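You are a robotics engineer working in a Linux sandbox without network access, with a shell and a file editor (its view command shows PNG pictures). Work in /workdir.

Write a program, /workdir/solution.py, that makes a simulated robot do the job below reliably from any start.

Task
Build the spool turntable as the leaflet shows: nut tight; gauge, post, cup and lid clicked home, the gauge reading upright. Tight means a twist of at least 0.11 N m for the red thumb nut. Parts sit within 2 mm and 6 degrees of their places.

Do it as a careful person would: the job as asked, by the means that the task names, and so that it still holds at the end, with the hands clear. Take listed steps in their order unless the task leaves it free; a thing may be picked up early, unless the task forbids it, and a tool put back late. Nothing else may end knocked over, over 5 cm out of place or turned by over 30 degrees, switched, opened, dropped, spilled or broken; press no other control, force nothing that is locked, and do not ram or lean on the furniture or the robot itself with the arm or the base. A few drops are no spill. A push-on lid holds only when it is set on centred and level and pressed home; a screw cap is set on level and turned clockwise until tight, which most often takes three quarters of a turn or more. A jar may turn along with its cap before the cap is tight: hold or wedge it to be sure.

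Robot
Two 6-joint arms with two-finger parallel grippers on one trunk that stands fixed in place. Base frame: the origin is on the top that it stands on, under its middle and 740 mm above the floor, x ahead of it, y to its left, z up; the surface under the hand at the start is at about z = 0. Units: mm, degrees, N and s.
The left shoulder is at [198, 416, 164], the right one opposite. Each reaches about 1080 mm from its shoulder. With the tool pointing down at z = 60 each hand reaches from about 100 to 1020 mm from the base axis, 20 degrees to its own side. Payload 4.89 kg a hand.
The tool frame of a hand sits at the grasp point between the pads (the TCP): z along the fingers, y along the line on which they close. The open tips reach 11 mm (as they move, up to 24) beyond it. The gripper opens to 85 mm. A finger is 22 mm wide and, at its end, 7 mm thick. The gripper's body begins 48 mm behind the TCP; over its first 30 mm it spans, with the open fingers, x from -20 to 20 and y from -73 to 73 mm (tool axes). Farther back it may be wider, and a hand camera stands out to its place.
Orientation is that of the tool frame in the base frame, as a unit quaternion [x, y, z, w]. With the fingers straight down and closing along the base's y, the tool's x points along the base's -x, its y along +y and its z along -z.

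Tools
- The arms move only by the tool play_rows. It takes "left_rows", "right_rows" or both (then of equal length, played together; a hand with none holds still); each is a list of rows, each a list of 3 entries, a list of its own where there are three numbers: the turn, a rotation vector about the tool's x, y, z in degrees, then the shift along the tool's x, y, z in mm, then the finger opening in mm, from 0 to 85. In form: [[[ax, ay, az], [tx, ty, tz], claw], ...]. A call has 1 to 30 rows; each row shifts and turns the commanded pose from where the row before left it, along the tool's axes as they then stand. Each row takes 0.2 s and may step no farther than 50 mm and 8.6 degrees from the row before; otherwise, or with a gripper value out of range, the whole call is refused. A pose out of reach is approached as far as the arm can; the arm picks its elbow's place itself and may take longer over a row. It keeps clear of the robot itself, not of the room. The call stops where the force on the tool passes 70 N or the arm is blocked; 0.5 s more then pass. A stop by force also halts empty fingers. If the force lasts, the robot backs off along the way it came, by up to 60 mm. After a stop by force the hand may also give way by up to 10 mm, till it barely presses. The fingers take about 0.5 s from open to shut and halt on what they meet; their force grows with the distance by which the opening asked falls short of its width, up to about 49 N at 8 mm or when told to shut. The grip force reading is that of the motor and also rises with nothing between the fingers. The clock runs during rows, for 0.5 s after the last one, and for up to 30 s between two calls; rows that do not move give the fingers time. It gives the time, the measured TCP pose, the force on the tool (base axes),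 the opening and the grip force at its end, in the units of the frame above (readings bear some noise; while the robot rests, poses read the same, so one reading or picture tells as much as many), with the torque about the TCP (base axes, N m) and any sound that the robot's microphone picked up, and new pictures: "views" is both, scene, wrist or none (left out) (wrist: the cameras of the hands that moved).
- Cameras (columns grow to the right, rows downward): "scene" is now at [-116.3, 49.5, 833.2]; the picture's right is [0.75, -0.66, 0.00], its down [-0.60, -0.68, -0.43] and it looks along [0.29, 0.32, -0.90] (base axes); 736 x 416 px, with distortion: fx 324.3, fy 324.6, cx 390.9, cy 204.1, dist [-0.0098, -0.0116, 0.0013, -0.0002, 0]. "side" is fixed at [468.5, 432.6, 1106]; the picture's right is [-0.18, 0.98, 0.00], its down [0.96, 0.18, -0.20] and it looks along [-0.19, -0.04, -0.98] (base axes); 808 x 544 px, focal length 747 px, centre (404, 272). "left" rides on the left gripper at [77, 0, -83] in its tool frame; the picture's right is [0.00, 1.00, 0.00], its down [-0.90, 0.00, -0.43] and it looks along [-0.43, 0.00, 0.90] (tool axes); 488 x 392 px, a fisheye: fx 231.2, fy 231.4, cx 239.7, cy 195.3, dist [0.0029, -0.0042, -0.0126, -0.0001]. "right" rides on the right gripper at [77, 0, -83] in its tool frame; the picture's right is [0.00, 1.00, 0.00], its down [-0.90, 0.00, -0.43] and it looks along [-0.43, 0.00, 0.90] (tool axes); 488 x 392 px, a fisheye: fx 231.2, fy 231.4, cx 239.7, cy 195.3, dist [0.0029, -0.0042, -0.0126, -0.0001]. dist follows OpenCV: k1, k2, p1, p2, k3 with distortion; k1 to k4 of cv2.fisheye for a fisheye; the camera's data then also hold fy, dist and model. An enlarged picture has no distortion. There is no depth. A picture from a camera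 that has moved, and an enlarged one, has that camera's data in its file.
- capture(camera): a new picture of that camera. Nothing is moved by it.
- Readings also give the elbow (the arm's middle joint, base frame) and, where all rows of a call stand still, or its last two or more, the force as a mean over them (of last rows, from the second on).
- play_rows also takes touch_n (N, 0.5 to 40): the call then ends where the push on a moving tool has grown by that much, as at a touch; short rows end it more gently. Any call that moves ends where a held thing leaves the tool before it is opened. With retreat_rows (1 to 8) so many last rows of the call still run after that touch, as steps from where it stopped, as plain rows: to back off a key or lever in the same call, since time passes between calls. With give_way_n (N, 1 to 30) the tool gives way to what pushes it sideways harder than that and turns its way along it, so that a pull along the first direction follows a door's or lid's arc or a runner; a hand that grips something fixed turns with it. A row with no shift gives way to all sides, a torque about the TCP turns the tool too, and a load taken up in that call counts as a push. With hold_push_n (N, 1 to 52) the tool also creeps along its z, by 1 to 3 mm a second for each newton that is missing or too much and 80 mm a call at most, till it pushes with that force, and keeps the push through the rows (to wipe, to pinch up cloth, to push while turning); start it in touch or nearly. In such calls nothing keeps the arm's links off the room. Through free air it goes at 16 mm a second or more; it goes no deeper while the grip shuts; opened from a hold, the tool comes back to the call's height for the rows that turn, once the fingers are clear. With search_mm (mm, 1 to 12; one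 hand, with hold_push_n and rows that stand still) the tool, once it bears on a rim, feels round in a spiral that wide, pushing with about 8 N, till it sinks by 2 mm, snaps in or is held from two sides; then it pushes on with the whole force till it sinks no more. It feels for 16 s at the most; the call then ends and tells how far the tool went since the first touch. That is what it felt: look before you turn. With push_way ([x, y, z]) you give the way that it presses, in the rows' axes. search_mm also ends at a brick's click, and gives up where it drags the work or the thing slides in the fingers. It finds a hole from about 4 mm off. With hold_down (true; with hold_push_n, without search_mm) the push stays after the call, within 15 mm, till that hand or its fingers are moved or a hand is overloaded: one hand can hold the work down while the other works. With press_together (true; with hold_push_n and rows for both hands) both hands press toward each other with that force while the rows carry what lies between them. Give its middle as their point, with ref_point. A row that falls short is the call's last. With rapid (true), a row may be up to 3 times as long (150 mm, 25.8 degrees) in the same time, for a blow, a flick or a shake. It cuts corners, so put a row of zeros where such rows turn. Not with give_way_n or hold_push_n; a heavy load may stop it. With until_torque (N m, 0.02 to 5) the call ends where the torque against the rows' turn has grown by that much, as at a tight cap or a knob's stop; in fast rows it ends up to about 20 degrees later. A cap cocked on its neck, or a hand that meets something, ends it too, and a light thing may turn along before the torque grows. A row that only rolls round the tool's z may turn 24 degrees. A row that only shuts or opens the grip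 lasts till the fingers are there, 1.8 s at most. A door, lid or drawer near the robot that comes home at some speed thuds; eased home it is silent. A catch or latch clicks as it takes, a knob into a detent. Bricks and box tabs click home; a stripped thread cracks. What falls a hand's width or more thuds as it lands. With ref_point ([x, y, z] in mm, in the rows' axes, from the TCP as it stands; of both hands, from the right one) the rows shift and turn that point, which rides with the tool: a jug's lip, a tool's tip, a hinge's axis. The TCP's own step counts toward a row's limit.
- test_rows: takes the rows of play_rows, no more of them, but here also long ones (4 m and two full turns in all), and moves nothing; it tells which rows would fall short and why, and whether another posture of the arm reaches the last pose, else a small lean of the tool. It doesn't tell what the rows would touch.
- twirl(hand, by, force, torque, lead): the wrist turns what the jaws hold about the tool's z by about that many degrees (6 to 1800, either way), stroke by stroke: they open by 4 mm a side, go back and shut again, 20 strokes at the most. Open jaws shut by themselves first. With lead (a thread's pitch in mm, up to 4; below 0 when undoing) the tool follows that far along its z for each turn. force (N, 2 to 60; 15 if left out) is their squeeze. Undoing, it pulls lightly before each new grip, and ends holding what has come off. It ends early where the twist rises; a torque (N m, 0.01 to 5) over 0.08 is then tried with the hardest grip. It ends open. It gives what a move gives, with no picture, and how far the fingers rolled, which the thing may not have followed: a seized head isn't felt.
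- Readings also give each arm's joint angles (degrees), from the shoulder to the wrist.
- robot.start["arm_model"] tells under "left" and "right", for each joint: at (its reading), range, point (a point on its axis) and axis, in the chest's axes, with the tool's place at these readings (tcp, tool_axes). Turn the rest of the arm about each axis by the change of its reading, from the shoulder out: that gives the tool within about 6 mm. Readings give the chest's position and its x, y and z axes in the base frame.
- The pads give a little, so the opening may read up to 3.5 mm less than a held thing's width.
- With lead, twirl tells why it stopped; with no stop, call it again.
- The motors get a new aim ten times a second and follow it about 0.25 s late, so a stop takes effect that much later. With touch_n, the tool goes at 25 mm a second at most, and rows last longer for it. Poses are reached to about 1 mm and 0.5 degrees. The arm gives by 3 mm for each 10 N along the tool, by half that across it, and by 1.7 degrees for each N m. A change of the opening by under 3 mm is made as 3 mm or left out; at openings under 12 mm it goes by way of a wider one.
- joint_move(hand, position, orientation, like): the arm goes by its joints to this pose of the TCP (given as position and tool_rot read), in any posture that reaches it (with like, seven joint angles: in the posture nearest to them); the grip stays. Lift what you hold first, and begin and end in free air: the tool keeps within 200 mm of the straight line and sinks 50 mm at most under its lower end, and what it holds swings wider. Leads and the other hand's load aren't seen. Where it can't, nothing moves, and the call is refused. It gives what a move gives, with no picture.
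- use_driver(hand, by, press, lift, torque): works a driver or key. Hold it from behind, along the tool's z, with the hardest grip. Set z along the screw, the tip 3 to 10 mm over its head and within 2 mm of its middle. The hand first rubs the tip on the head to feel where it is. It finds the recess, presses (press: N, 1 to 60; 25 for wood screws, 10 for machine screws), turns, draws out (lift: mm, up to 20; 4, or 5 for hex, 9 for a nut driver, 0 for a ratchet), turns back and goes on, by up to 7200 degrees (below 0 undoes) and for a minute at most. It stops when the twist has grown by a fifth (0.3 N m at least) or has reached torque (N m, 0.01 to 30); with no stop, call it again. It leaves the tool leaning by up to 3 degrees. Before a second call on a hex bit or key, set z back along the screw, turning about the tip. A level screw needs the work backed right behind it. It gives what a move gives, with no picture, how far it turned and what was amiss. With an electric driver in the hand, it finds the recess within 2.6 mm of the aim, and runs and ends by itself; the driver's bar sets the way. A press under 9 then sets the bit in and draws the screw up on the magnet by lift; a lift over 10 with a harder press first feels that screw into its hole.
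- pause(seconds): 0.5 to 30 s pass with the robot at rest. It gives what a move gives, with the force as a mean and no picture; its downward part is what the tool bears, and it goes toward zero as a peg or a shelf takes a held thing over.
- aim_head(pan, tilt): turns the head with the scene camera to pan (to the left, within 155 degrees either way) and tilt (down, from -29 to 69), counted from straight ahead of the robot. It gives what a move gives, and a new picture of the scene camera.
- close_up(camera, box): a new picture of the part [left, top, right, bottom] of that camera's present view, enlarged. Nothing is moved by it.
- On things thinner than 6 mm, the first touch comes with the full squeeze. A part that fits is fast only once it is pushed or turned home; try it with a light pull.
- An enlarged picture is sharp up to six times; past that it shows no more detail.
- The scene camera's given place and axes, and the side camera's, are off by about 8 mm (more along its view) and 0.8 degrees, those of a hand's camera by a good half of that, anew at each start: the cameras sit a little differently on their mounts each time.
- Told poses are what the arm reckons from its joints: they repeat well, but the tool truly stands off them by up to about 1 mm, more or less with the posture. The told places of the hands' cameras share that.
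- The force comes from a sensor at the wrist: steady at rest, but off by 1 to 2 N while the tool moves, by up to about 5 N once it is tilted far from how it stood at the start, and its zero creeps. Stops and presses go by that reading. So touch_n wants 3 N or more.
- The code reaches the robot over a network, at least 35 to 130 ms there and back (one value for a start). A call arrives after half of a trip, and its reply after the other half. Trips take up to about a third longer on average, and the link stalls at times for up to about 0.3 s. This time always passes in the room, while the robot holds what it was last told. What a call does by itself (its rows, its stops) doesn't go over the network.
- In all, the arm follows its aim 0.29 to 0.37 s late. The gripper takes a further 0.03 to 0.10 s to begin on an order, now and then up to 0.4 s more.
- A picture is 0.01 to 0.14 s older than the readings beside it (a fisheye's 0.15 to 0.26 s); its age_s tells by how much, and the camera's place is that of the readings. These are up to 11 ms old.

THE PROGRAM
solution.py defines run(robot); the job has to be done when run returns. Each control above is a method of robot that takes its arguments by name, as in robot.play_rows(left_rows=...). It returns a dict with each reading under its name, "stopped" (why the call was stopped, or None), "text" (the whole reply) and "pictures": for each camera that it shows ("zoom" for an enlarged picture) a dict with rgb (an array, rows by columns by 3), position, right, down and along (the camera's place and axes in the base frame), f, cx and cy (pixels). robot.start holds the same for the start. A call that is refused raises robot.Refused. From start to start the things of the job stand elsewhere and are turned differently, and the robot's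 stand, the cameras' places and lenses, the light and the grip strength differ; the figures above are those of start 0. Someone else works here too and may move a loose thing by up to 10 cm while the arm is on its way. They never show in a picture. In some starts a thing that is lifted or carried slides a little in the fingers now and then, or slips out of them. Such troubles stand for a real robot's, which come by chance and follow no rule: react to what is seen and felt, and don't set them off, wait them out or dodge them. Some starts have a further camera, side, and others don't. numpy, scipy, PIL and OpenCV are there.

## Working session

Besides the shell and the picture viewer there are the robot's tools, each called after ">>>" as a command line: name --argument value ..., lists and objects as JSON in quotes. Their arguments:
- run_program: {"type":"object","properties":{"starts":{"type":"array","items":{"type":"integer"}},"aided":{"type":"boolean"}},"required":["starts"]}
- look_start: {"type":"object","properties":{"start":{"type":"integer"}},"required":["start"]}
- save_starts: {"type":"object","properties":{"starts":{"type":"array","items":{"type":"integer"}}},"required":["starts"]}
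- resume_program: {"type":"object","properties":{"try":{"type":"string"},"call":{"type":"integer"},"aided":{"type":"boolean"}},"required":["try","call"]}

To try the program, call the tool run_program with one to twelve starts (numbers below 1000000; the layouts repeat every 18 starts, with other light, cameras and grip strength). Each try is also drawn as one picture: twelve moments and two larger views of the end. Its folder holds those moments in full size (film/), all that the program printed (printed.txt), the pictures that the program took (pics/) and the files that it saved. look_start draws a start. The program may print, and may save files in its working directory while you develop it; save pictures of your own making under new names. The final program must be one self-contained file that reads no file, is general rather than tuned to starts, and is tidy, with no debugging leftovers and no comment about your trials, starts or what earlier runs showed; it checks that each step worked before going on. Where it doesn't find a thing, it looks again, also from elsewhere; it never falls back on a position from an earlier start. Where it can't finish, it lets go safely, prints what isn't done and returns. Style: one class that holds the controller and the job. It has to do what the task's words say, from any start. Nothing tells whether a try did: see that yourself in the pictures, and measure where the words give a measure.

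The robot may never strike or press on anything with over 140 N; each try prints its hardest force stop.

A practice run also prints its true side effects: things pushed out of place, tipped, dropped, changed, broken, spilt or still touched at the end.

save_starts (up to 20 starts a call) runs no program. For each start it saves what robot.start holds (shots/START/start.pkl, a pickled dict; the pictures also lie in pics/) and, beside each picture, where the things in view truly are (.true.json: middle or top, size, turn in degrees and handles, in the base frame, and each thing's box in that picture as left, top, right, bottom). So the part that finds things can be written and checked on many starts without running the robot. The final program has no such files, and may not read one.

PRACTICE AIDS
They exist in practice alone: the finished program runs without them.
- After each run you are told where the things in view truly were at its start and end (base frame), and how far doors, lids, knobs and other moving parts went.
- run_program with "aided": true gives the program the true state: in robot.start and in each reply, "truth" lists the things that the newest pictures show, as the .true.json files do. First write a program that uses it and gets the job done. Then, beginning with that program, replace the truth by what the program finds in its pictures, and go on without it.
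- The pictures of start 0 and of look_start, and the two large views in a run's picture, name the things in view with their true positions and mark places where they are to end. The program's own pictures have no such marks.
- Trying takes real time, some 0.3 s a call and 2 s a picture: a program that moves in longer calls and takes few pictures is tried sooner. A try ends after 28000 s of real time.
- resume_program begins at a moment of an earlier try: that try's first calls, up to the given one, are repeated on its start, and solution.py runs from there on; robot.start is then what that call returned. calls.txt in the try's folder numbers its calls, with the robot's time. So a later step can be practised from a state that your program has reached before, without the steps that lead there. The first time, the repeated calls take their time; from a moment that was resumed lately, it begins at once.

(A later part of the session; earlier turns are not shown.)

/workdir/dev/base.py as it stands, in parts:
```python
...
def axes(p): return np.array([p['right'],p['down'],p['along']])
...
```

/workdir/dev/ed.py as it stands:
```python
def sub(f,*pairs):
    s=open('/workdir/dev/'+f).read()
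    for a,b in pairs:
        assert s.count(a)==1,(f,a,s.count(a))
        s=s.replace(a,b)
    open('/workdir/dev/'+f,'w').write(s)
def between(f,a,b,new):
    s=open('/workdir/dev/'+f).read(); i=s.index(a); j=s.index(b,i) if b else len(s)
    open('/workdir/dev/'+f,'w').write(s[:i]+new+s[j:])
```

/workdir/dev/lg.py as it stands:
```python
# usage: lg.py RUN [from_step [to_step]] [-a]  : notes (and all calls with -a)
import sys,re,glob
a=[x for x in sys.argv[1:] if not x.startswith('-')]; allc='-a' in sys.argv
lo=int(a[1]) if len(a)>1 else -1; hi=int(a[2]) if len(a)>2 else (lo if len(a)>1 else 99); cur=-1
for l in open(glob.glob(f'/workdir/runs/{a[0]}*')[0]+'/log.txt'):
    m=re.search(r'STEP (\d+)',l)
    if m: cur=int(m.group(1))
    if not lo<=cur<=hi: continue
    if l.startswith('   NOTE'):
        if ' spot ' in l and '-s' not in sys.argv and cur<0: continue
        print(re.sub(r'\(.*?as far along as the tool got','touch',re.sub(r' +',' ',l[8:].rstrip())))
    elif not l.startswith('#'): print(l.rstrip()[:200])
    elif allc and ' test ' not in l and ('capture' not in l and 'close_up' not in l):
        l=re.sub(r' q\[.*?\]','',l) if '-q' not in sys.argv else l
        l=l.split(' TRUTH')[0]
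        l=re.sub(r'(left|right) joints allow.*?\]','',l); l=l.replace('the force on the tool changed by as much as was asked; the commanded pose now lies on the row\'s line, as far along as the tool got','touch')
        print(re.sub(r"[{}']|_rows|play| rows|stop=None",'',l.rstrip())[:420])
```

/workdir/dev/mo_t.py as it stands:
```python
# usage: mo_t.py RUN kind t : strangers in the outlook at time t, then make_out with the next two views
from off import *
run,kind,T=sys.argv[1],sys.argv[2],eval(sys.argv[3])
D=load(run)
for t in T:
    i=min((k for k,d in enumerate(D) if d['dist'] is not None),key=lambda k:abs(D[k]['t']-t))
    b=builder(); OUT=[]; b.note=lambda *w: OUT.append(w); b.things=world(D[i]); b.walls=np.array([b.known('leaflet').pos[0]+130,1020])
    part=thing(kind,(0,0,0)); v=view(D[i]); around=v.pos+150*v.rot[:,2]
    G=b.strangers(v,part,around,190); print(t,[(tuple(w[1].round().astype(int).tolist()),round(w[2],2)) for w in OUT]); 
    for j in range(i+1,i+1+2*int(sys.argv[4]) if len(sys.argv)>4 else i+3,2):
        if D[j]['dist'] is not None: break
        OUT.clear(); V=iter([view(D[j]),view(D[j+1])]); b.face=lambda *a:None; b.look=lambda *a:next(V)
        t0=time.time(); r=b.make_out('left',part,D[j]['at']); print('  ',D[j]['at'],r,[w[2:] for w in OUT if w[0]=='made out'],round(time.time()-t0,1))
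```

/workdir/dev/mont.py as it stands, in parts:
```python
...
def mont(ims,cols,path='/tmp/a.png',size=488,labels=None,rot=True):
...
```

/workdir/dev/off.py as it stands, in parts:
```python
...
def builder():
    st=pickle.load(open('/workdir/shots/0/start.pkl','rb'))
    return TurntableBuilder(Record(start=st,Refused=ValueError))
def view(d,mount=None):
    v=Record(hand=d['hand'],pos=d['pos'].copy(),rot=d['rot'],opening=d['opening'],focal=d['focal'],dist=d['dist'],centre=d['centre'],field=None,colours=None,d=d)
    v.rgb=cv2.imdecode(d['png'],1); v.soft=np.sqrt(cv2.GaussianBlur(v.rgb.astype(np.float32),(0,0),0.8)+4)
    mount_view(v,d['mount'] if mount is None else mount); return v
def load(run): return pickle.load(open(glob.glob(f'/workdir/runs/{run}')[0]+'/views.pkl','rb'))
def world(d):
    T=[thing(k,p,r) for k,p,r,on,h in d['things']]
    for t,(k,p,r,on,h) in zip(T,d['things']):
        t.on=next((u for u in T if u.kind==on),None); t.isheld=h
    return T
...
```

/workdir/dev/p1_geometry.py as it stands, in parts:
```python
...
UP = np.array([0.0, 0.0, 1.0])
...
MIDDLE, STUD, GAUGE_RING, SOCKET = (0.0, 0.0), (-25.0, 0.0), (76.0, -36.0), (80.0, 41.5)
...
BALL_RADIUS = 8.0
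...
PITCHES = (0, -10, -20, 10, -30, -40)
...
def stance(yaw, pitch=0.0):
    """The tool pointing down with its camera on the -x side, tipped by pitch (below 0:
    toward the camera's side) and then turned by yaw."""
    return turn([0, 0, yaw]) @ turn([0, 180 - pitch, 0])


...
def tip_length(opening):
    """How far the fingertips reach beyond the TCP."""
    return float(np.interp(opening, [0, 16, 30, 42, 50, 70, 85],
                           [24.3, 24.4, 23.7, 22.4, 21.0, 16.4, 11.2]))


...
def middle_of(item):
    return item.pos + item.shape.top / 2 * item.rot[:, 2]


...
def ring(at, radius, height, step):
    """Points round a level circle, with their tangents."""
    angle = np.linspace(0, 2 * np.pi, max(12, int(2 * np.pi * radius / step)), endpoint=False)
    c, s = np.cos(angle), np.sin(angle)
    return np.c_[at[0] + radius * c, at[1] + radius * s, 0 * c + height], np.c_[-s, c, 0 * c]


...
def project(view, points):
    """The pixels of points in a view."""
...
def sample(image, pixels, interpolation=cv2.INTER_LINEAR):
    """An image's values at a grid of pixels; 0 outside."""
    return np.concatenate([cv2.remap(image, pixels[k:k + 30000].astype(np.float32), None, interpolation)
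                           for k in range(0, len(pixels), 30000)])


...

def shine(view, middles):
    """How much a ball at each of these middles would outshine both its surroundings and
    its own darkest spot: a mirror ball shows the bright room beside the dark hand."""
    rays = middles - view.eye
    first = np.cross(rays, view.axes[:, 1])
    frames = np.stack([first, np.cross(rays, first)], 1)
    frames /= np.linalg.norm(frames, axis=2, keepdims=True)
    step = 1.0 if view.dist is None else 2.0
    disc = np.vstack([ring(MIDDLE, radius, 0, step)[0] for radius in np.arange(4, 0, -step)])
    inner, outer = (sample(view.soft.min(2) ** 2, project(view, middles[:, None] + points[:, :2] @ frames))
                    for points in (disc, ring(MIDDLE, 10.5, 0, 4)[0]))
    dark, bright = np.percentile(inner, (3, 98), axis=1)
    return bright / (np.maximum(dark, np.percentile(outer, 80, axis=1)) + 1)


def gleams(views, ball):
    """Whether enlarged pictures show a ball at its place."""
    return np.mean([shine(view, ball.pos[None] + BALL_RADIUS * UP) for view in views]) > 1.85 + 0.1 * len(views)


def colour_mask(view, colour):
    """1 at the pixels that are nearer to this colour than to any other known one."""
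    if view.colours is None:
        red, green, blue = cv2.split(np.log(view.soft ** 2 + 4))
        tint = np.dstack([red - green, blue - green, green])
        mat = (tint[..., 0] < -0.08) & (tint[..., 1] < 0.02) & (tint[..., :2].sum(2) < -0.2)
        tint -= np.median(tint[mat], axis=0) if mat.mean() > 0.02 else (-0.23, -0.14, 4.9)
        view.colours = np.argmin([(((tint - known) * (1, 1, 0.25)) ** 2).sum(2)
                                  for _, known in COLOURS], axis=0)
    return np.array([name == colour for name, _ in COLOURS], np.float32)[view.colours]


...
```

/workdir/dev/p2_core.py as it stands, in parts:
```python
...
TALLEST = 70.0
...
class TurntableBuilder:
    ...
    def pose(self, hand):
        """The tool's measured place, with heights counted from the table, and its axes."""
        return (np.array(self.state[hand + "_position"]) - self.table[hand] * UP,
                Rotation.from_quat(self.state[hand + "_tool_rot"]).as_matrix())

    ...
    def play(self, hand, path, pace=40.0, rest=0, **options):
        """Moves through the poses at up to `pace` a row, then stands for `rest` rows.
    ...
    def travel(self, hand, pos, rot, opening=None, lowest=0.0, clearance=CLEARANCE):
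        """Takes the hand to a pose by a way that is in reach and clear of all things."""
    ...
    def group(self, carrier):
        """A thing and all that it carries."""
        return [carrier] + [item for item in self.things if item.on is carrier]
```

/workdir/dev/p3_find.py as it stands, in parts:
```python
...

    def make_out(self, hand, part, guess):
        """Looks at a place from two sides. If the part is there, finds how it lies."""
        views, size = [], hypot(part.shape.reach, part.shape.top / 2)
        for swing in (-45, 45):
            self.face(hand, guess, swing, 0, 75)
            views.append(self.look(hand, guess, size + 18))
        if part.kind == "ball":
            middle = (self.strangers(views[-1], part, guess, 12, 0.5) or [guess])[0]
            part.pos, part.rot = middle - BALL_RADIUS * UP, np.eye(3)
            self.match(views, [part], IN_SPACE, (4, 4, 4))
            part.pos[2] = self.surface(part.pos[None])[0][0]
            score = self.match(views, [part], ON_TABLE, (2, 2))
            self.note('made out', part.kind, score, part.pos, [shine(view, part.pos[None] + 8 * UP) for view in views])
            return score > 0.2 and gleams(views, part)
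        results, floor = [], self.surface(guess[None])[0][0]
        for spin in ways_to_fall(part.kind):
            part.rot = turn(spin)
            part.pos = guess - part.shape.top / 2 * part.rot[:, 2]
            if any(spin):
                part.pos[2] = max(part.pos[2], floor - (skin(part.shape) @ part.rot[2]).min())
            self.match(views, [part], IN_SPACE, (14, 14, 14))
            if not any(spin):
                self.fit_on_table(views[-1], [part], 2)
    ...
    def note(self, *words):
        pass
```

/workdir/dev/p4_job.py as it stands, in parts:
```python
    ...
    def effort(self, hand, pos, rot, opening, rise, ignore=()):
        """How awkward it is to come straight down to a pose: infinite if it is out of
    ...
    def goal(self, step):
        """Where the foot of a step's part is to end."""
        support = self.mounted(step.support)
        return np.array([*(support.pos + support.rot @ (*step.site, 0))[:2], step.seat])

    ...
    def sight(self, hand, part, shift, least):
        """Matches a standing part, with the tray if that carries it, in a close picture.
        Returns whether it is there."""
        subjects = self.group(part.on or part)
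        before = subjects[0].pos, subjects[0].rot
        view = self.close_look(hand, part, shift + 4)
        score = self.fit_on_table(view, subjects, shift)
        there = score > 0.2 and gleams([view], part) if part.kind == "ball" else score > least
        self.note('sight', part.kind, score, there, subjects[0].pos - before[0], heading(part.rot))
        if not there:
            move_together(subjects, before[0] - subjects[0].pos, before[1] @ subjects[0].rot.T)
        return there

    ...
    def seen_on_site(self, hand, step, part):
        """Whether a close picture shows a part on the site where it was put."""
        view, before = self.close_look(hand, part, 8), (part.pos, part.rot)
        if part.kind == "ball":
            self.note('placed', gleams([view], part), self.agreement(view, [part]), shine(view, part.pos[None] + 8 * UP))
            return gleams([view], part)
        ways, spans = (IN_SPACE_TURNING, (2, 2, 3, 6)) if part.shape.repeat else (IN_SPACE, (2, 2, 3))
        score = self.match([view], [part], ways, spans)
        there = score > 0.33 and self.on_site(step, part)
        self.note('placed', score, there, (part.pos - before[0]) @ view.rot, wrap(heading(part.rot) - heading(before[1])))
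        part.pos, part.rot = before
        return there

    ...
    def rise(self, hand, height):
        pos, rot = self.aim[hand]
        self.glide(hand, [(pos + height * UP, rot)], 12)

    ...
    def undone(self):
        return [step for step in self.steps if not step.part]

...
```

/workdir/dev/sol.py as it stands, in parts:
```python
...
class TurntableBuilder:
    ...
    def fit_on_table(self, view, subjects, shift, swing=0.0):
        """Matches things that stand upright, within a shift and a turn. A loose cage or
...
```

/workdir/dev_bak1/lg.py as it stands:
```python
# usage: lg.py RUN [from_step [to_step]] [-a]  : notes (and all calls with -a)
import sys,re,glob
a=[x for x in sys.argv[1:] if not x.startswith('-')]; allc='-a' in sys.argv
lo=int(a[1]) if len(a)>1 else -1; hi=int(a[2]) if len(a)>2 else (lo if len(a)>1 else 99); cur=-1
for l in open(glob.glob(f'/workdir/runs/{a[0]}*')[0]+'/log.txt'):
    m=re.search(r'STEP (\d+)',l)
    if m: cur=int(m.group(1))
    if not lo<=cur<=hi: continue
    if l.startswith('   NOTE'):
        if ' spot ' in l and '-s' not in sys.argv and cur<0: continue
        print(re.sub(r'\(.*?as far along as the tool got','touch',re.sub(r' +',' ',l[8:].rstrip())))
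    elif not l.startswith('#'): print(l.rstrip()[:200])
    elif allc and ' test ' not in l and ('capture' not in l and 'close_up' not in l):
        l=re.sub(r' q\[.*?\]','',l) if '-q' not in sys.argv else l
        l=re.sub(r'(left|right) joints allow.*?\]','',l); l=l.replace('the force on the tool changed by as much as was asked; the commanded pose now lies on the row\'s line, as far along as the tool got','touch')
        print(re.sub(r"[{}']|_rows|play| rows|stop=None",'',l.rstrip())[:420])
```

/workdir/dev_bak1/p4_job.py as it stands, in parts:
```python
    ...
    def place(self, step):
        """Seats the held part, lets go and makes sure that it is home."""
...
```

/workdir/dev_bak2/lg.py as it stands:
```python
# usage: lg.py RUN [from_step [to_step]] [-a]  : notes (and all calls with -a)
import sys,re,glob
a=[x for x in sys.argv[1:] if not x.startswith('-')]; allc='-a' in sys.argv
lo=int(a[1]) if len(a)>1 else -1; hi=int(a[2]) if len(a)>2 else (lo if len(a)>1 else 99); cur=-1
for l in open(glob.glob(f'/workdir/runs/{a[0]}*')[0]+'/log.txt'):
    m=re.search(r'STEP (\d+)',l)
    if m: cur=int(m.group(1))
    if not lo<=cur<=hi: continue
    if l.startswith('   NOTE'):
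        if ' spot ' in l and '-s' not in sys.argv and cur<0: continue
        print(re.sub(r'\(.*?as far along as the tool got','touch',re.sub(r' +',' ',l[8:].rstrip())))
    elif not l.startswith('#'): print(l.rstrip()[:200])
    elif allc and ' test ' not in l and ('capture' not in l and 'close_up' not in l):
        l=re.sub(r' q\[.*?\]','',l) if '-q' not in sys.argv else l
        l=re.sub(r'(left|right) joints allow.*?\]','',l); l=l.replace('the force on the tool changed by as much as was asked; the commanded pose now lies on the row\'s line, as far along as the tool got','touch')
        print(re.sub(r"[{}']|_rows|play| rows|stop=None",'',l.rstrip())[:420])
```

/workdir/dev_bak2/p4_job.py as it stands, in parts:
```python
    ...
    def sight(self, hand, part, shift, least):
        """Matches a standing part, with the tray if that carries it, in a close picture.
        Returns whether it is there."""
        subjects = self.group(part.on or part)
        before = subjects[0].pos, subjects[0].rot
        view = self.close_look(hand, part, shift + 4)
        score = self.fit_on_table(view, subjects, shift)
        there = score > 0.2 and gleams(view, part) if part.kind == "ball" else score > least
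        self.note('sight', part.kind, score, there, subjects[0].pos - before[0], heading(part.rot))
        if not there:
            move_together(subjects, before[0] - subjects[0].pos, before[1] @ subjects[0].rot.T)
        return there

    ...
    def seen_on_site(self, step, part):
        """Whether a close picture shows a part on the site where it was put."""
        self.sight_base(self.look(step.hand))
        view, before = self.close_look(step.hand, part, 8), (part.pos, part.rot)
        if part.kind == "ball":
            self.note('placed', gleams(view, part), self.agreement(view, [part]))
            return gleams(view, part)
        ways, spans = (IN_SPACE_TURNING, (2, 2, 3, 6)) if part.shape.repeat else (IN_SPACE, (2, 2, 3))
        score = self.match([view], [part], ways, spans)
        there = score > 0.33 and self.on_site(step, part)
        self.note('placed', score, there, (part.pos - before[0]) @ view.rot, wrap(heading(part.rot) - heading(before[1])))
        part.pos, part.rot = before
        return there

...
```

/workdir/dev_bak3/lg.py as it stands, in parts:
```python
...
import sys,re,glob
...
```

```bash
cd /workdir/dev; python3 - <<'E'
from ed import *
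between('p1_geometry.py','def shine(view','def colour_mask','''def shine(view, middles):
    """How much a ball at each of these middles would outshine its surroundings, its rim and
    its darkest spot: a mirror ball shows the bright room, ringed by what it lies on."""
    rays = middles - view.eye
    first = np.cross(rays, view.axes[:, 1])
    frames = np.stack([first, np.cross(rays, first)], 1)
    frames /= np.linalg.norm(frames, axis=2, keepdims=True)
    step, radii = (1.0, (7.5, 10.5)) if view.dist is None else (2.0, (10.5,))
    disc = np.vstack([ring(MIDDLE, radius, 0, step)[0] for radius in np.arange(4, 0, -step)])
    inner, *rings = (sample(view.soft.min(2) ** 2, project(view, middles[:, None] + points[:, :2] @ frames))
                     for points in (disc, *(ring(MIDDLE, radius, 0, 2 * step)[0] for radius in radii)))
    dark, bright = np.percentile(inner, (3, 98), axis=1)
    return bright / (np.max([dark, *(np.percentile(each, 80, axis=1) for each in rings)], axis=0) + 1)


def gleams(view, ball):
    """Whether an enlarged picture shows a ball at its place."""
    return shine(view, ball.pos[None] + BALL_RADIUS * UP)[0] > 1.58


''')
sub('p3_find.py',
("""            return score > 0.2 and gleams(views, part)
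""", """            for pocket in (self.goal(step) for step in self.undone() if step.kind == "ball"):
                if hypot(*(part.pos - pocket)[:2]) < 6:
                    part.pos = pocket
                    return self.feel_for(hand, part)
            return score > 0.2 and all(gleams(view, part) for view in views)
"""),
("""    def make_out(self,""", '''    def feel_for(self, hand, ball):
        """Whether the shut fingertips meet a ball in a pocket. Seen from aside, the race that
        shows in an empty pocket looks much the same."""
        poses = []
        for yaw, pitch in product(range(0, 360, 45), PITCHES):
            tip, rot = ball.pos + (8 + 11 * abs(sin(radians(pitch)))) * UP, stance(yaw, pitch)
            poses.append((tip - tip_length(0) * rot[:, 2], rot))
        efforts = [self.effort(hand, *pose, 0, TALLEST) for pose in poses]
        if min(efforts) == np.inf:
            raise LookupError("the pocket is out of reach")
        pos, rot = poses[np.argmin(efforts)]
        self.travel(hand, pos + 22 * UP, rot, 0, TALLEST + 25)
        met = self.play(hand, [(pos, rot)], pace=2, rest=2, touch_n=4)
        self.note('felt for', bool(met), self.pose(hand)[0] - pos)
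        self.rise(hand, 22)
        return met is not None

    def make_out(self,'''),
)
sub('p4_job.py',
("gleams([view], part) if part.kind", "gleams(view, part) if part.kind"),
("self.note('placed', gleams([view], part),", "self.note('placed', gleams(view, part),"),
("            return gleams([view], part)", "            return gleams(view, part)"),
)
E
./build.sh t_rec.py t_run.py t_drop.py; sed -i "s/b.face=lambda \*a:None;/b.face=lambda *a:None; b.feel_for=lambda *a:'FEEL';/" mo_t.py
python3 mo_t.py 036_start16 ball "[690,933]" 4 | cut -c1-200;  python3 mo_t.py 037_start13 ball "[948,1008]" 3 | cut -c1-200; python3 mo_t.py 037_start109 ball "[1108,1213,1351]" 4 | cut -c1-200;python3 mo_t.py 037_start7 ball "[850,890]" 3 | cut -c1-200; python3 lg.py 037_start7 5 7 | grep -v "stranger\| base \|outlook\|plan\|support\|^ at" | cut -c1-150 | head -32
```

```text
690 [((257, 486, 20), 2.46), ((283, 452, 29), 0.68), ((407, 484, 8), 0.49), ((231, 412, 29), 0.43), ((251, 464, 23), 0.42), ((257, 440, 38), 0.42), ((271, 424, 34), 0.38), ((227, 436, 23), 0.35), ((41
   [275.64 461.66  29.  ] FEEL [(0.2402084693312645, array([285.3 , 448.48,  15.  ]), [array([1.18]), array([1.27])])] 0.3
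   [255.5 484.3  20. ] True [(0.405707910656929, array([259.67, 485.52,  12.  ]), [array([3.4]), array([3.14])])] 0.3
933 [((275, 581, 8), 1.52), ((249, 469, 29), 0.63), ((265, 369, 20), 0.57), ((259, 459, 23), 0.31), ((411, 515, 8), 0.31), ((411, 589, 8), 0.3), ((405, 613, 8), 0.25), ((265, 433, 34), 0.23)]
   [264.77 555.2    8.  ] False [(0.006401719059795141, array([263.71, 552.59,   0.  ]), [array([1.01]), array([1.01])])] 0.2
   [279.6  448.27  29.  ] FEEL [(0.28211183100938797, array([285.57, 447.49,  15.  ]), [array([2.12]), array([1.95])])] 0.2
   [287.6  416.27  29.  ] False [(0.1013609878718853, array([270.47, 423.65,  26.  ]), [array([1.56]), array([1.19])])] 0.2
   [275.6  580.27   8.  ] True [(0.45779913663864136, array([276.57, 582.22,   0.  ]), [array([3.35]), array([3.71])])] 0.3
948 [((370, 487, 29), 1.32), ((316, 655, 8), 1.23), ((396, 487, 29), 1.17), ((384, 459, 38), 0.68), ((404, 441, 38), 0.53), ((374, 473, 23), 0.47)]
   [302.6  629.33   8.  ] False [(0.003867683291900903, array([298.75, 626.01,   0.  ]), [array([0.98]), array([0.98])])] 0.2
   [372.6  483.35  23.  ] False [(0.036289694253355265, array([379.48, 465.28,  21.  ]), [array([0.52]), array([0.27])])] 0.2
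   [420.74 711.02  13.  ] False [(0.26510611176490784, array([420.43, 711.62,   5.  ]), [array([2.3]), array([1.01])])] 0.2
1008 [((372, 441, 23), 0.49), ((488, 519, 8), 0.36), ((516, 527, 8), 0.3)]
1108 [((263, 419, 29), 0.75), ((295, 441, 23), 0.61), ((297, 477, 23), 0.59), ((281, 437, 29), 0.55), ((275, 459, 34), 0.41), ((379, 689, 8), 0.41), ((263, 477, 38), 0.35), ((379, 613, 8), 0.32), ((26
   [302.01 499.71  20.  ] False [(0.043655430898070335, array([305.15, 502.18,  12.  ]), [array([1.04]), array([1.02])])] 0.2
   [293.71 436.62  23.  ] FEEL [(0.7357931435108185, array([289.89, 436.48,  15.  ]), [array([1.21]), array([1.18])])] 0.2
   [293.71 474.62  23.  ] FEEL [(0.2389021273702383, array([294.22, 474.12,  15.  ]), [array([1.25]), array([1.26])])] 0.2
   [279.66 670.28  13.  ] False [(0.15782685577869415, array([278.54, 670.99,   5.  ]), [array([2.4]), array([1.01])])] 0.1
1213 [((297, 588, 8), 1.74), ((267, 424, 29), 0.85), ((267, 444, 38), 0.7), ((379, 688, 8), 0.48), ((383, 612, 8), 0.48), ((269, 494, 23), 0.47), ((375, 636, 8), 0.43), ((255, 414, 29), 0.43), ((377, 
   [289.74 557.47   8.  ] False [(0.05556456046178937, array([287.51, 555.83,   0.  ]), [array([0.93]), array([0.98])])] 0.2
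   [265.14 421.8   29.  ] FEEL [(0.3579733967781067, array([257.92, 421.98,  15.  ]), [array([2.23]), array([2.58])])] 0.2
   [297.14 587.8    8.  ] True [(0.643728494644165, array([299.33, 589.54,   0.  ]), [array([2.69]), array([2.7])])] 0.3
1351 [((280, 494, 29), 2.02), ((264, 420, 29), 1.68), ((298, 444, 29), 1.53), ((290, 610, 13), 1.24), ((270, 440, 29), 1.23), ((378, 716, 8), 0.7), ((378, 672, 8), 0.64), ((242, 494, 29), 0.62), ((226
   [287.39 583.57   8.  ] False [(0.04416264919564128, array([290.76, 586.81,   0.  ]), [array([0.98]), array([0.96])])] 0.2
   [279.97 493.11  29.  ] False [(0.06809247843921185, array([282.48, 486.2 ,  21.  ]), [array([0.39]), array([0.96])])] 0.2
   [297.97 445.11  29.  ] FEEL [(0.40298715233802795, array([289.59, 439.27,  15.  ]), [array([1.92]), array([2.54])])] 0.2
   [289.97 609.11  13.  ] True [(0.5649039447307587, array([291.91, 611.08,   5.  ]), [array([2.47]), array([3.04])])] 0.3
850 [((289, 474, 29), 0.83), ((313, 468, 23), 0.75), ((311, 434, 23), 0.74), ((315, 454, 29), 0.7), ((257, 466, 23), 0.52), ((243, 464, 29), 0.45), ((313, 420, 29), 0.44), ((281, 486, 23), 0.42), ((29
890 [((314, 455, 29), 0.87), ((284, 477, 23), 0.76), ((310, 437, 29), 0.76), ((310, 469, 23), 0.72), ((252, 469, 23), 0.48), ((310, 419, 29), 0.48), ((248, 427, 23), 0.29), ((290, 439, 34), 0.28), ((2
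#351 702s STEP 5 ball
#354 709s sight ball 0.47 True [0.59 1.66 0. ] -0.0
#359 718s grip ball 15.9 40.7 [-0.8 1.2 0.8] [0.35 0.48 0.05]
#361 725s TROUBLE the ball slipped INJECTED 0.56
#376 748s made out ball 0.05 [365.04 468.38 0. ] [array([1.07]), array([1.])]
#382 760s made out ball 0.57 [379.49 494.58 0. ] [array([4.64]), array([3.17])]
#387 766s placed 0.75 True [-0.36 0.09 -0.78] 0.0
#390 772s sight ball 0.53 True [-0.01 0.19 0. ] -0.0
#394 779s grip ball 15.9 40.9 [-0.3 0.7 0.7] [ 0.12 0.53 -0.55]
#403 797s lowered None 3.59 [-0.7 0.4 0.6]
#407 801s placed True 0.52 [3.37]
#407 801s STEP 6 ball
#410 809s sight ball 0.52 True [-0.26 -0.26 0. ] -0.0
#414 816s grip ball 15.9 40.9 [-0.8 0.6 0.1] [-0.1 0.05 0.75]
#416 825s TROUBLE the ball slipped INJECTED 0.81
#431 847s made out ball 0.1 [352.97 452.89 0. ] [array([1.02]), array([1.03])]
#437 858s made out ball 0.51 [362.14 462.14 0. ] [array([3.24]), array([3.37])]
#442 863s placed 0.74 True [-0.24 -0.27 -1.06] 0.0
#443 863s placed True 0.7 [3.29]
#447 873s sight ball 0.7 False [-0. -0.26 0. ] -0.0
#447 873s TROUBLE the ball is not where it was
#463 905s made out ball 0.55 [362.01 462.09 0. ] [array([3.82]), array([3.52])]
#468 911s placed 0.75 True [-0.03 -0.43 -1.33] 0.0
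#469 911s placed True 0.69 [3.21]
#473 921s sight ball 0.69 False [ 0.07 -0.1 0. ] -0.0
#473 921s TROUBLE the ball is not where it was
#490 954s made out ball 0.53 [362.08 462.25 0. ] [array([3.52]), array([3.4])]
#495 960s placed 0.73 True [-0.07 -0.29 -1.08] 0.0
#496 960s placed True 0.72 [3.07]
#500 970s sight ball 0.7 True [ 0.25 -0.41 0. ] -0.0
#504 977s grip ball 15.9 40.7 [-0.8 0.5 0.8] [0.18 0.27 0.15]
#513 993s lowered None 4.53 [-0.7 1.3 0.2]
```

```bash
cd /workdir/dev; cat > si_t.py <<'E'
from off import *
b=builder(); S=[]; ims=[]; lab=[]
for run in ['037_start7','037_start16','037_start109','037_start13','037_start113','037_start114','036_start0','036_start10','036_start11','034_start122','029_start128','029_start120','029_start124']:
    D=load(run); L=open(glob.glob(f'/workdir/runs/{run}')[0]+'/log.txt').read()
    T=[int(t) for t in re.findall(r'(\d+)s sight ball',L)]
    for i,d in enumerate(D):
        if d['dist'] is None and round(d['t']) in T and d['opening']>20:
            b.things=world(d); ball=min((t for t in b.things if t.kind=='ball'),key=lambda t:np.linalg.norm(middle_of(t)-d['at']))
            v=view(d); sc=b.fit_on_table(v,b.group(ball.on or ball),7); s=shine(v,ball.pos[None]+8*UP)[0]; S.append((s,run,i,sc,ball.on is None,cv2.resize(v.rgb,(200,200))))
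S.sort(key=lambda s:s[0]); print(len(S),[(round(float(s[0]),2),s[1][-3:],s[2],round(s[3],2),s[4]) for s in S[:14]], np.median([s[0] for s in S]))
mont([s[5] for s in S[:6]],6,size=200,labels=[f'{s[0]:.2f}' for s in S[:6]],rot=False)
E
python3 si_t.py
```

```text
97 [(0.99, 't11', 130, 0.1, True), (0.99, '124', 106, 0.4, False), (1.67, '124', 118, 0.63, True), (1.87, 'rt7', 129, 0.69, True), (1.89, 'rt7', 120, 0.7, True), (1.92, '113', 129, 0.38, True), (1.95, 'rt7', 138, 0.7, True), (2.02, '113', 144, 0.41, False), (2.02, '113', 115, 0.39, False), (2.03, 't11', 110, 0.55, False), (2.07, 't11', 100, 0.55, False), (2.12, 't13', 105, 0.41, False), (2.14, '113', 139, 0.43, False), (2.16, '124', 138, 0.6, False)] 2.578208839208543
```

View /tmp/a.png

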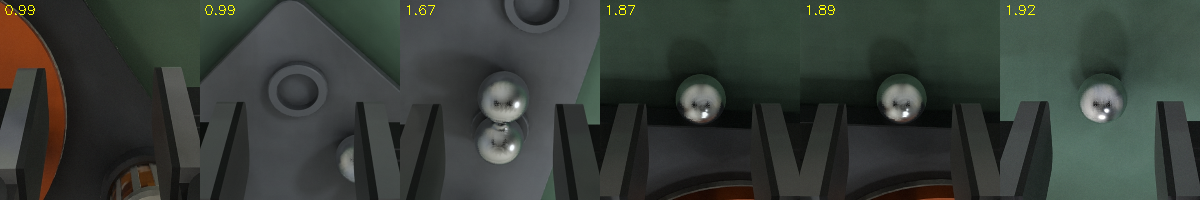

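>>> run_program --starts '[13,109,115,116,117,118]' --aided true

```text
start 13: the program ran to its end; ended at 2043 s after 1022 calls; force stops 1, the hardest at 78 N; side effects: none; picture: runs/038_start13/film.png
truly, at the start (base frame, mm): turntable base middle [366.0, 432.0, 31.0], turned -96.0 degrees; race disc middle [245.0, 628.0, 7.0], turned -90.0 degrees; ball cage middle [221.0, 777.0, 7.0], turned -110.0 degrees; spool platter middle [175.0, 286.0, 10.0], turned -99.0 degrees; sample spool middle [531.0, 105.0, 22.0], turned -103.0 degrees; steel ball middle [375.0, 706.0, 13.0], turned -82.0 degrees; steel ball middle [381.0, 660.0, 13.0], turned -82.0 degrees; steel ball middle [388.0, 614.0, 13.0], turned -82.0 degrees; steel ball middle [421.0, 712.0, 13.0], turned -82.0 degrees; steel ball middle [427.0, 666.0, 13.0], turned -82.0 degrees; steel ball middle [433.0, 621.0, 13.0], turned -82.0 degrees; felt plug middle [393.0, 282.0, 9.0], turned -122.0 degrees; desiccant pod middle [372.0, 777.0, 20.0], turned -108.0 degrees; desiccant pod middle [546.0, 712.0, 20.0], turned -70.0 degrees; red thumb nut middle [375.0, 191.0, 7.0], turned -101.0 degrees; wiper post middle [405.0, 230.0, 24.0], turned -75.0 degrees
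truly, at the end (base frame, mm): turntable base middle [321.0, 409.0, 31.0], turned -95.0 degrees; race disc middle [323.0, 434.0, 19.0], turned -124.0 degrees; ball cage middle [323.0, 435.0, 22.0], turned 146.0 degrees; spool platter middle [324.0, 434.0, 40.0], turned 126.0 degrees; sample spool middle [323.0, 434.0, 58.0], turned -158.0 degrees; steel ball middle [293.0, 455.0, 23.0], turned -168.0 degrees; steel ball middle [356.0, 451.0, 23.0], turned -139.0 degrees; steel ball middle [321.0, 397.0, 23.0], turned -51.0 degrees; steel ball middle [289.0, 419.0, 23.0], turned -41.0 degrees; steel ball middle [325.0, 471.0, 23.0], turned 146.0 degrees; steel ball middle [353.0, 415.0, 23.0], turned 11.0 degrees; felt plug middle [356.0, 326.0, 72.0], turned -96.0 degrees; desiccant pod middle [379.0, 496.0, 32.0], turned -126.0 degrees; desiccant pod middle [279.0, 504.0, 32.0], turned -91.0 degrees; red thumb nut middle [324.0, 434.0, 58.0], turned -165.0 degrees; wiper post middle [357.0, 326.0, 36.0], turned -64.0 degrees
troubles: ['823s the fingers did not close on the ball', '868s the fingers did not close on the ball'] cpu 263
dropped at steps [2, 4, 7, 10, 11, 15, 16, 17]

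start 109: the program ran to its end; ended at 2168 s after 1073 calls; force stops 0; side effects: none; picture: runs/038_start109/film.png
truly, at the start (base frame, mm): turntable base middle [258.0, 436.0, 31.0], turned -102.0 degrees; race disc middle [188.0, 628.0, 7.0], turned -89.0 degrees; ball cage middle [173.0, 758.0, 7.0], turned -72.0 degrees; spool platter middle [143.0, 231.0, 10.0], turned -92.0 degrees; sample spool middle [463.0, 147.0, 22.0], turned -107.0 degrees; steel ball middle [282.0, 711.0, 13.0], turned -92.0 degrees; steel ball middle [280.0, 666.0, 13.0], turned -92.0 degrees; steel ball middle [278.0, 620.0, 13.0], turned -92.0 degrees; steel ball middle [328.0, 710.0, 13.0], turned -92.0 degrees; steel ball middle [326.0, 664.0, 13.0], turned -92.0 degrees; steel ball middle [324.0, 618.0, 13.0], turned -92.0 degrees; felt plug middle [357.0, 237.0, 9.0], turned -76.0 degrees; desiccant pod middle [281.0, 774.0, 20.0], turned -85.0 degrees; desiccant pod middle [454.0, 779.0, 20.0], turned -120.0 degrees; red thumb nut middle [73.0, 134.0, 7.0], turned -69.0 degrees; wiper post middle [305.0, 271.0, 24.0], turned -79.0 degrees
truly, at the end (base frame, mm): turntable base middle [267.0, 414.0, 31.0], turned -105.0 degrees; race disc middle [274.0, 439.0, 19.0], turned 132.0 degrees; ball cage middle [274.0, 439.0, 22.0], turned -165.0 degrees; spool platter middle [274.0, 438.0, 40.0], turned 177.0 degrees; sample spool middle [273.0, 439.0, 58.0], turned -153.0 degrees; steel ball middle [249.0, 465.0, 23.0], turned 106.0 degrees; steel ball middle [309.0, 449.0, 23.0], turned -154.0 degrees; steel ball middle [265.0, 404.0, 23.0], turned 121.0 degrees; steel ball middle [238.0, 430.0, 23.0], turned -163.0 degrees; steel ball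 middle [284.0, 474.0, 23.0], turned -61.0 degrees; steel ball middle [300.0, 413.0, 23.0], turned 13.0 degrees; felt plug middle [286.0, 326.0, 72.0], turned -17.0 degrees; desiccant pod middle [243.0, 515.0, 32.0], turned 174.0 degrees; desiccant pod middle [340.0, 488.0, 32.0], turned 49.0 degrees; red thumb nut middle [274.0, 439.0, 58.0], turned -108.0 degrees; wiper post middle [286.0, 326.0, 36.0], turned -53.0 degrees
troubles: ['370s the pod has slid in the fingers'] cpu 317
dropped at steps [0, 2, 3, 4, 6, 8, 9, 15]

start 115: the program ran to its end; ended at 1664 s after 734 calls; force stops 0; side effects: turn gauge is still touched; picture: runs/038_start115/film.png
truly, at the start (base frame, mm): turntable base middle [283.0, 423.0, 31.0], turned -92.0 degrees; race disc middle [81.0, 553.0, 7.0], turned -96.0 degrees; ball cage middle [131.0, 770.0, 7.0], turned -64.0 degrees; spool platter middle [98.0, 248.0, 10.0], turned -115.0 degrees; sample spool middle [433.0, 120.0, 22.0], turned -123.0 degrees; steel ball middle [312.0, 699.0, 13.0], turned -85.0 degrees; steel ball middle [316.0, 653.0, 13.0], turned -85.0 degrees; steel ball middle [320.0, 607.0, 13.0], turned -85.0 degrees; steel ball middle [358.0, 703.0, 13.0], turned -85.0 degrees; steel ball middle [362.0, 657.0, 13.0], turned -85.0 degrees; steel ball middle [366.0, 611.0, 13.0], turned -85.0 degrees; felt plug middle [391.0, 313.0, 9.0], turned -92.0 degrees; desiccant pod middle [243.0, 779.0, 20.0], turned -76.0 degrees; desiccant pod middle [426.0, 739.0, 20.0], turned -74.0 degrees; red thumb nut middle [108.0, 125.0, 7.0], turned -59.0 degrees; wiper post middle [257.0, 223.0, 24.0], turned -86.0 degrees
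truly, at the end (base frame, mm): turntable base middle [283.0, 423.0, 31.0], turned -92.0 degrees; race disc middle [81.0, 553.0, 7.0], turned -96.0 degrees; ball cage middle [131.0, 770.0, 7.0], turned -64.0 degrees; spool platter middle [98.0, 248.0, 10.0], turned -115.0 degrees; sample spool middle [433.0, 120.0, 22.0], turned -123.0 degrees; steel ball middle [312.0, 699.0, 13.0], turned -85.0 degrees; steel ball middle [316.0, 653.0, 13.0], turned -85.0 degrees; steel ball middle [320.0, 607.0, 13.0], turned -85.0 degrees; steel ball middle [358.0, 703.0, 13.0], turned -85.0 degrees; steel ball middle [362.0, 657.0, 13.0], turned -85.0 degrees; steel ball middle [366.0, 611.0, 13.0], turned -85.0 degrees; felt plug middle [391.0, 313.0, 9.0], turned -92.0 degrees; desiccant pod middle [336.0, 513.0, 32.0], turned -109.0 degrees; desiccant pod middle [237.0, 517.0, 32.0], turned -163.0 degrees; red thumb nut middle [108.0, 125.0, 7.0], turned -59.0 degrees; wiper post middle [257.0, 223.0, 24.0], turned -86.0 degrees
FAILED SystemError('step too long')
troubles: ['658s the gauge could not be stood up', '988s the gauge could not be stood up', '1286s the gauge could not be stood up', '1585s the gauge could not be stood up'] cpu 296
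dropped at steps [0, 2]

start 116: the program ran to its end; ended at 1638 s after 724 calls; force stops 0; side effects: none; picture: runs/038_start116/film.png
truly, at the start (base frame, mm): turntable base middle [309.0, 429.0, 31.0], turned -110.0 degrees; race disc middle [255.0, 624.0, 7.0], turned -92.0 degrees; ball cage middle [194.0, 764.0, 7.0], turned -97.0 degrees; spool platter middle [285.0, 223.0, 10.0], turned -92.0 degrees; sample spool middle [467.0, 117.0, 22.0], turned -82.0 degrees; steel ball middle [380.0, 720.0, 13.0], turned -94.0 degrees; steel ball middle [376.0, 674.0, 13.0], turned -94.0 degrees; steel ball middle [373.0, 628.0, 13.0], turned -94.0 degrees; steel ball middle [426.0, 717.0, 13.0], turned -94.0 degrees; steel ball middle [422.0, 671.0, 13.0], turned -94.0 degrees; steel ball middle [419.0, 625.0, 13.0], turned -94.0 degrees; felt plug middle [532.0, 230.0, 9.0], turned -63.0 degrees; desiccant pod middle [309.0, 804.0, 20.0], turned -65.0 degrees; desiccant pod middle [397.0, 816.0, 20.0], turned -101.0 degrees; red thumb nut middle [165.0, 238.0, 7.0], turned -63.0 degrees; wiper post middle [456.0, 323.0, 24.0], turned -111.0 degrees
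truly, at the end (base frame, mm): turntable base middle [309.0, 429.0, 31.0], turned -110.0 degrees; race disc middle [255.0, 624.0, 7.0], turned -92.0 degrees; ball cage middle [194.0, 764.0, 7.0], turned -97.0 degrees; spool platter middle [285.0, 223.0, 10.0], turned -92.0 degrees; sample spool middle [467.0, 117.0, 22.0], turned -82.0 degrees; steel ball middle [380.0, 720.0, 13.0], turned -94.0 degrees; steel ball middle [376.0, 674.0, 13.0], turned -94.0 degrees; steel ball middle [373.0, 628.0, 13.0], turned -94.0 degrees; steel ball middle [426.0, 717.0, 13.0], turned -94.0 degrees; steel ball middle [422.0, 671.0, 13.0], turned -94.0 degrees; steel ball middle [419.0, 625.0, 13.0], turned -94.0 degrees; felt plug middle [532.0, 230.0, 9.0], turned -63.0 degrees; desiccant pod middle [293.0, 531.0, 32.0], turned -85.0 degrees; desiccant pod middle [387.0, 498.0, 32.0], turned -159.0 degrees; red thumb nut middle [165.0, 238.0, 7.0], turned -63.0 degrees; wiper post middle [456.0, 323.0, 24.0], turned -111.0 degrees
FAILED SystemError('step too long')
troubles: ['672s the gauge could not be stood up', '815s the right hand fell short', '1090s the gauge could not be stood up', '1378s the gauge could not be stood up'] cpu 298
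dropped at steps [1, 2]

start 117: the program ran to its end; ended at 1252 s after 667 calls; force stops 0; side effects: none; picture: runs/038_start117/film.png
truly, at the start (base frame, mm): turntable base middle [272.0, 415.0, 31.0], turned -94.0 degrees; race disc middle [114.0, 621.0, 7.0], turned -96.0 degrees; ball cage middle [105.0, 785.0, 7.0], turned -56.0 degrees; spool platter middle [66.0, 285.0, 10.0], turned -83.0 degrees; sample spool middle [424.0, 142.0, 22.0], turned -90.0 degrees; steel ball middle [302.0, 696.0, 13.0], turned -100.0 degrees; steel ball middle [294.0, 650.0, 13.0], turned -100.0 degrees; steel ball middle [286.0, 605.0, 13.0], turned -100.0 degrees; steel ball middle [347.0, 688.0, 13.0], turned -100.0 degrees; steel ball middle [339.0, 643.0, 13.0], turned -100.0 degrees; steel ball middle [332.0, 597.0, 13.0], turned -100.0 degrees; felt plug middle [250.0, 166.0, 9.0], turned -58.0 degrees; desiccant pod middle [302.0, 801.0, 20.0], turned -53.0 degrees; desiccant pod middle [233.0, 825.0, 20.0], turned -101.0 degrees; red thumb nut middle [140.0, 164.0, 7.0], turned -87.0 degrees; wiper post middle [275.0, 240.0, 24.0], turned -68.0 degrees
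truly, at the end (base frame, mm): turntable base middle [272.0, 415.0, 31.0], turned -94.0 degrees; race disc middle [274.0, 440.0, 19.0], turned 175.0 degrees; ball cage middle [274.0, 440.0, 22.0], turned -153.0 degrees; spool platter middle [269.0, 400.0, 49.0], turned -83.0 degrees; sample spool middle [424.0, 142.0, 22.0], turned -90.0 degrees; steel ball middle [243.0, 459.0, 23.0], turned 58.0 degrees; steel ball middle [305.0, 457.0, 23.0], turned -150.0 degrees; steel ball middle [272.0, 405.0, 23.0], turned 123.0 degrees; steel ball middle [242.0, 425.0, 23.0], turned 165.0 degrees; steel ball middle [275.0, 477.0, 23.0], turned -87.0 degrees; steel ball middle [305.0, 421.0, 23.0], turned -160.0 degrees; felt plug middle [252.0, 163.0, 9.0], turned -59.0 degrees; desiccant pod middle [229.0, 510.0, 32.0], turned -117.0 degrees; desiccant pod middle [329.0, 502.0, 32.0], turned -152.0 degrees; red thumb nut middle [140.0, 164.0, 7.0], turned -87.0 degrees; wiper post middle [275.0, 240.0, 24.0], turned -68.0 degrees
Stopped, as the right hand cannot get a view.
Not mounted: platter, nut, post, cup, felt, lid, spool
troubles: ['1233s the right hand cannot get a view', '1233s the right hand cannot get a view', '1233s the right hand cannot get a view', '1233s the right hand cannot get a view', '1233s the right hand cannot get a view', '1233s the right hand cannot get a view', '1233s the right hand cannot get a view', '1233s the right hand cannot get a view', '1233s the right hand cannot get a view', '1233s the right hand cannot get a view'] cpu 177
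dropped at steps [2, 3, 6, 9, 10, 11]

start 118: the program ran to its end; ended at 1334 s after 867 calls; force stops 0; side effects: none; picture: runs/038_start118/film.png
truly, at the start (base frame, mm): turntable base middle [303.0, 426.0, 31.0], turned -97.0 degrees; race disc middle [211.0, 620.0, 7.0], turned -92.0 degrees; ball cage middle [213.0, 780.0, 7.0], turned -98.0 degrees; spool platter middle [266.0, 234.0, 10.0], turned -94.0 degrees; sample spool middle [471.0, 110.0, 22.0], turned -102.0 degrees; steel ball middle [400.0, 702.0, 13.0], turned -100.0 degrees; steel ball middle [391.0, 656.0, 13.0], turned -100.0 degrees; steel ball middle [383.0, 611.0, 13.0], turned -100.0 degrees; steel ball middle [445.0, 694.0, 13.0], turned -100.0 degrees; steel ball middle [437.0, 648.0, 13.0], turned -100.0 degrees; steel ball middle [428.0, 603.0, 13.0], turned -100.0 degrees; felt plug middle [367.0, 271.0, 9.0], turned -95.0 degrees; desiccant pod middle [409.0, 821.0, 20.0], turned -107.0 degrees; desiccant pod middle [506.0, 718.0, 20.0], turned -122.0 degrees; red thumb nut middle [152.0, 129.0, 7.0], turned -82.0 degrees; wiper post middle [414.0, 341.0, 24.0], turned -118.0 degrees
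truly, at the end (base frame, mm): turntable base middle [303.0, 426.0, 31.0], turned -97.0 degrees; race disc middle [306.0, 452.0, 19.0], turned -126.0 degrees; ball cage middle [307.0, 451.0, 22.0], turned -157.0 degrees; spool platter middle [266.0, 234.0, 10.0], turned -94.0 degrees; sample spool middle [471.0, 110.0, 22.0], turned -102.0 degrees; steel ball middle [277.0, 474.0, 23.0], turned 173.0 degrees; steel ball middle [340.0, 466.0, 23.0], turned -129.0 degrees; steel ball middle [302.0, 416.0, 23.0], turned -70.0 degrees; steel ball middle [152.0, 483.0, 8.0], turned -101.0 degrees; steel ball middle [312.0, 488.0, 23.0], turned 125.0 degrees; steel ball middle [337.0, 429.0, 23.0], turned -9.0 degrees; felt plug middle [367.0, 271.0, 9.0], turned -95.0 degrees; desiccant pod middle [364.0, 510.0, 32.0], turned -112.0 degrees; desiccant pod middle [265.0, 523.0, 32.0], turned -161.0 degrees; red thumb nut middle [152.0, 129.0, 7.0], turned -82.0 degrees; wiper post middle [414.0, 341.0, 24.0], turned -118.0 degrees
Stopped, as no clear way for the left hand.
Not mounted: ball, platter, nut, post, cup, felt, lid, spool
troubles: ['1041s the fingers did not close on the ball', '1075s no clear way for the left hand', '1118s the fingers did not close on the ball', '1168s the fingers did not close on the ball', '1205s no clear way for the left hand', '1231s no clear way for the left hand', '1258s no clear way for the left hand', '1284s no clear way for the left hand', '1313s no clear way for the left hand', '1313s no clear way for the left hand'] cpu 174
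dropped at steps [0, 1, 2, 3, 10]
```

```bash
cd /workdir/dev; for s in 115 116; do python3 lg.py 038_start$s 2 | grep -v "stranger\| base \|outlook\|support\|^ at" | cut -c1-190 | head -26; echo; done; python3 lg.py 038_start117 11 | grep -v "stranger" | cut -c1-190 | head -14
```

```text
#182 333s STEP 2 gauge
#197 369s plan gauge (225, 10) 8.17
#202 385s sight gauge 0.64 True [0.87 1.88 0. ] -78.23
#202 385s plan gauge (210, 10) 8.62
#205 388s sight gauge 0.66 True [-0.04 -0.39 0. ] -78.17
#209 394s grip gauge 41.7 39.8 [0.1 0.8 0.2] [ 0.12 -0.52 0.34]
#210 394s sight gauge 0.52 True [ 0.4 -0.53 0. ] -77.89
#211 394s marks 1012 0.71
#214 404s TROUBLE the gauge slipped INJECTED 0.97
#230 432s made out gauge 0.79 [189.12 324.47 21.47] [ 0.34 0.1 -0.94] [(0.79, 160), (0.78, 160), (0.71, 20), (0.59, 20), (0.58, 20)]
#230 432s take up right 16.14 -55.0 36.84
#236 456s grip gauge 41.7 40.1 [-1.2 0.8 0.9] [-0.11 0.17 0.14]
#240 468s put down [195.79 173. 35.2 ] 30.0 [-0.29 -0.1 -1.19]
#256 496s made out gauge 0.67 [202.94 182.72 20.44] [0.49 0.87 0.02] [(0.67, 90), (0.66, 90), (0.44, 90), (0.43, 90), (0.25, 120)]
#256 496s take up right 60.48 -45.0 11.96
#262 520s grip gauge 41.7 39.3 [-1.2 0.8 -0.1] [ 0.15 0.88 -0.52]
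#266 530s put down [192.93 168.28 26.62] 30.0 [ 0.27 0.32 -0.81]
#283 560s made out gauge 0.8 [199.87 180.3 15.56] [ 0.01 0.02 -1. ] [(0.8, 180), (0.79, 180), (0.57, 0), (0.23, 10), (0.21, 150)]
#283 560s take up right 60.0 30.0 37.88
#289 584s grip gauge 41.7 39.7 [ 1.1 -0.4 0.5] [ 0.63 -0.64 -0.45]
#293 597s put down [229.39 153.58 24.04] -60.0 [-0.19 -0.48 0.27]
#312 629s made out gauge 0.54 [205.98 167.62 20.19] [ 0.86 -0.5 0.02] [(0.54, 90), (0.47, 90), (0.46, 90), (0.27, 130), (0.26, 110)]
#312 629s take up right -30.18 -50.0 11.15
#319 658s grip gauge 41.2 39.9 [0.4 0.7 1. ] [ 0.3 -0.12 1.26]
#319 658s TROUBLE the gauge could not be stood up
#323 669s put down [192.11 159.51 25.29] 30.0 [-0.21 -0.21 -0.98]

#180 334s STEP 2 gauge
#193 368s plan gauge (45, 0) 4.46
#198 378s sight gauge 0.66 True [0.1 1.86 0. ] -90.12
#202 385s grip gauge 42.0 43.2 [-0.4 -0.3 0. ] [-1.23 0.12 -0.19]
#203 385s sight gauge 0.53 True [-0.72 0.65 0. ] -90.03
#204 385s marks 1491 0.75
#206 393s TROUBLE the gauge slipped INJECTED 0.55
#223 423s made out gauge 0.0 [241.51 269.24 40.68] [0.7 0.08 0.71] [(0.0, 170), (0.0, 40), (-0.01, 140), (-0.01, 70), (-0.01, 50)]
#229 444s made out gauge 0.8 [225.58 213.8 19.91] [ 0.24 0.02 -0.97] [(0.8, 170), (0.79, 170), (0.59, 10), (0.57, 10), (0.56, 10)]
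#229 444s take up right 5.0 -60.0 37.67
#236 470s grip gauge 41.6 42.3 [-2.8 -4. 0.7] [ 0.09 -0.19 0.61]
#240 482s put down [175.91 152.58 35.2 ] 30.0 [-0.11 0.02 0.12]
#257 512s made out gauge 0.61 [188.02 159.72 20.4 ] [0.49 0.87 0.02] [(0.61, 90), (0.42, 90), (0.23, 150), (0.22, 110), (0.2, 40)]
#257 512s take up right 60.8 -60.0 8.89
#263 536s grip gauge 41.3 42.4 [-5.1 -1.9 -1.8] [ 0.19 -0.3 1.16]
#267 546s put down [172.4 146.35 24.75] 25.0 [0.3 0.15 0.47]
#285 578s made out gauge 0.77 [180.48 159.88 15.67] [-0. 0. -1.] [(0.77, 180), (0.54, 0), (0.18, 10), (0.17, 150), (0.13, 90)]
#285 578s take up right 60.0 30.0 37.22
#291 602s grip gauge 41.3 42.6 [2.3 0.3 1.5] [ 0.26 -0.32 0.04]
#295 613s put down [190.94 165.45 23.89] -60.0 [ 0.06 -0.15 -0.08]
#314 647s made out gauge 0.55 [168.22 150.95 20.62] [0.85 0.52 0.02] [(0.55, 90), (0.54, 90), (0.43, 90), (0.21, 140), (0.18, 60)]
#314 647s take up right 31.48 -60.0 8.92
#320 672s grip gauge 41.3 43.0 [-4.8 -3.8 -0.7] [-0.08 1.13 -0.3 ]
#320 672s TROUBLE the gauge could not be stood up
#324 684s put down [167.35 136.79 24.75] 25.0 [0.35 0.21 0.57]
#341 714s made out gauge 0.77 [167.79 151.25 15.73] [ 0. 0. -1.] [(0.77, 180), (0.76, 180), (0.54, 0), (0.53, 0), (0.27, 10)]

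#628 1153s STEP 11 platter
#643 1189s base 0.52 [ 0.87 -0.69 0.08] [271.45 414.15 0. ] -92.96
#643 1189s plan platter (75, 10) 6.93
#647 1200s sight platter 0.61 True [4.42 3.2 0. ] -0.0
#652 1208s grip platter 50.8 43.9 [ 0.1 -1.5 0.7] [0.36 0.16 0.9 ]
#653 1208s sight platter 0.59 True [ 0.14 -0.42 0. ] -0.0
#654 1208s marks 105 0.84
#657 1230s TROUBLE the platter slipped INJECTED 0.94
 at mount_next:1914 > insert:1711 > take_aim:1695 > travel:837 > glide:2051 RuntimeError
#660 1233s TROUBLE the right hand cannot get a view
 at mount_next:1899 > recover:1856 > locate_base:1503 > face:1115 LookupError
#660 1233s TROUBLE the right hand cannot get a view
 at mount_next:1899 > recover:1856 > locate_base:1503 > face:1115 LookupError
#660 1233s TROUBLE the right hand cannot get a view
```

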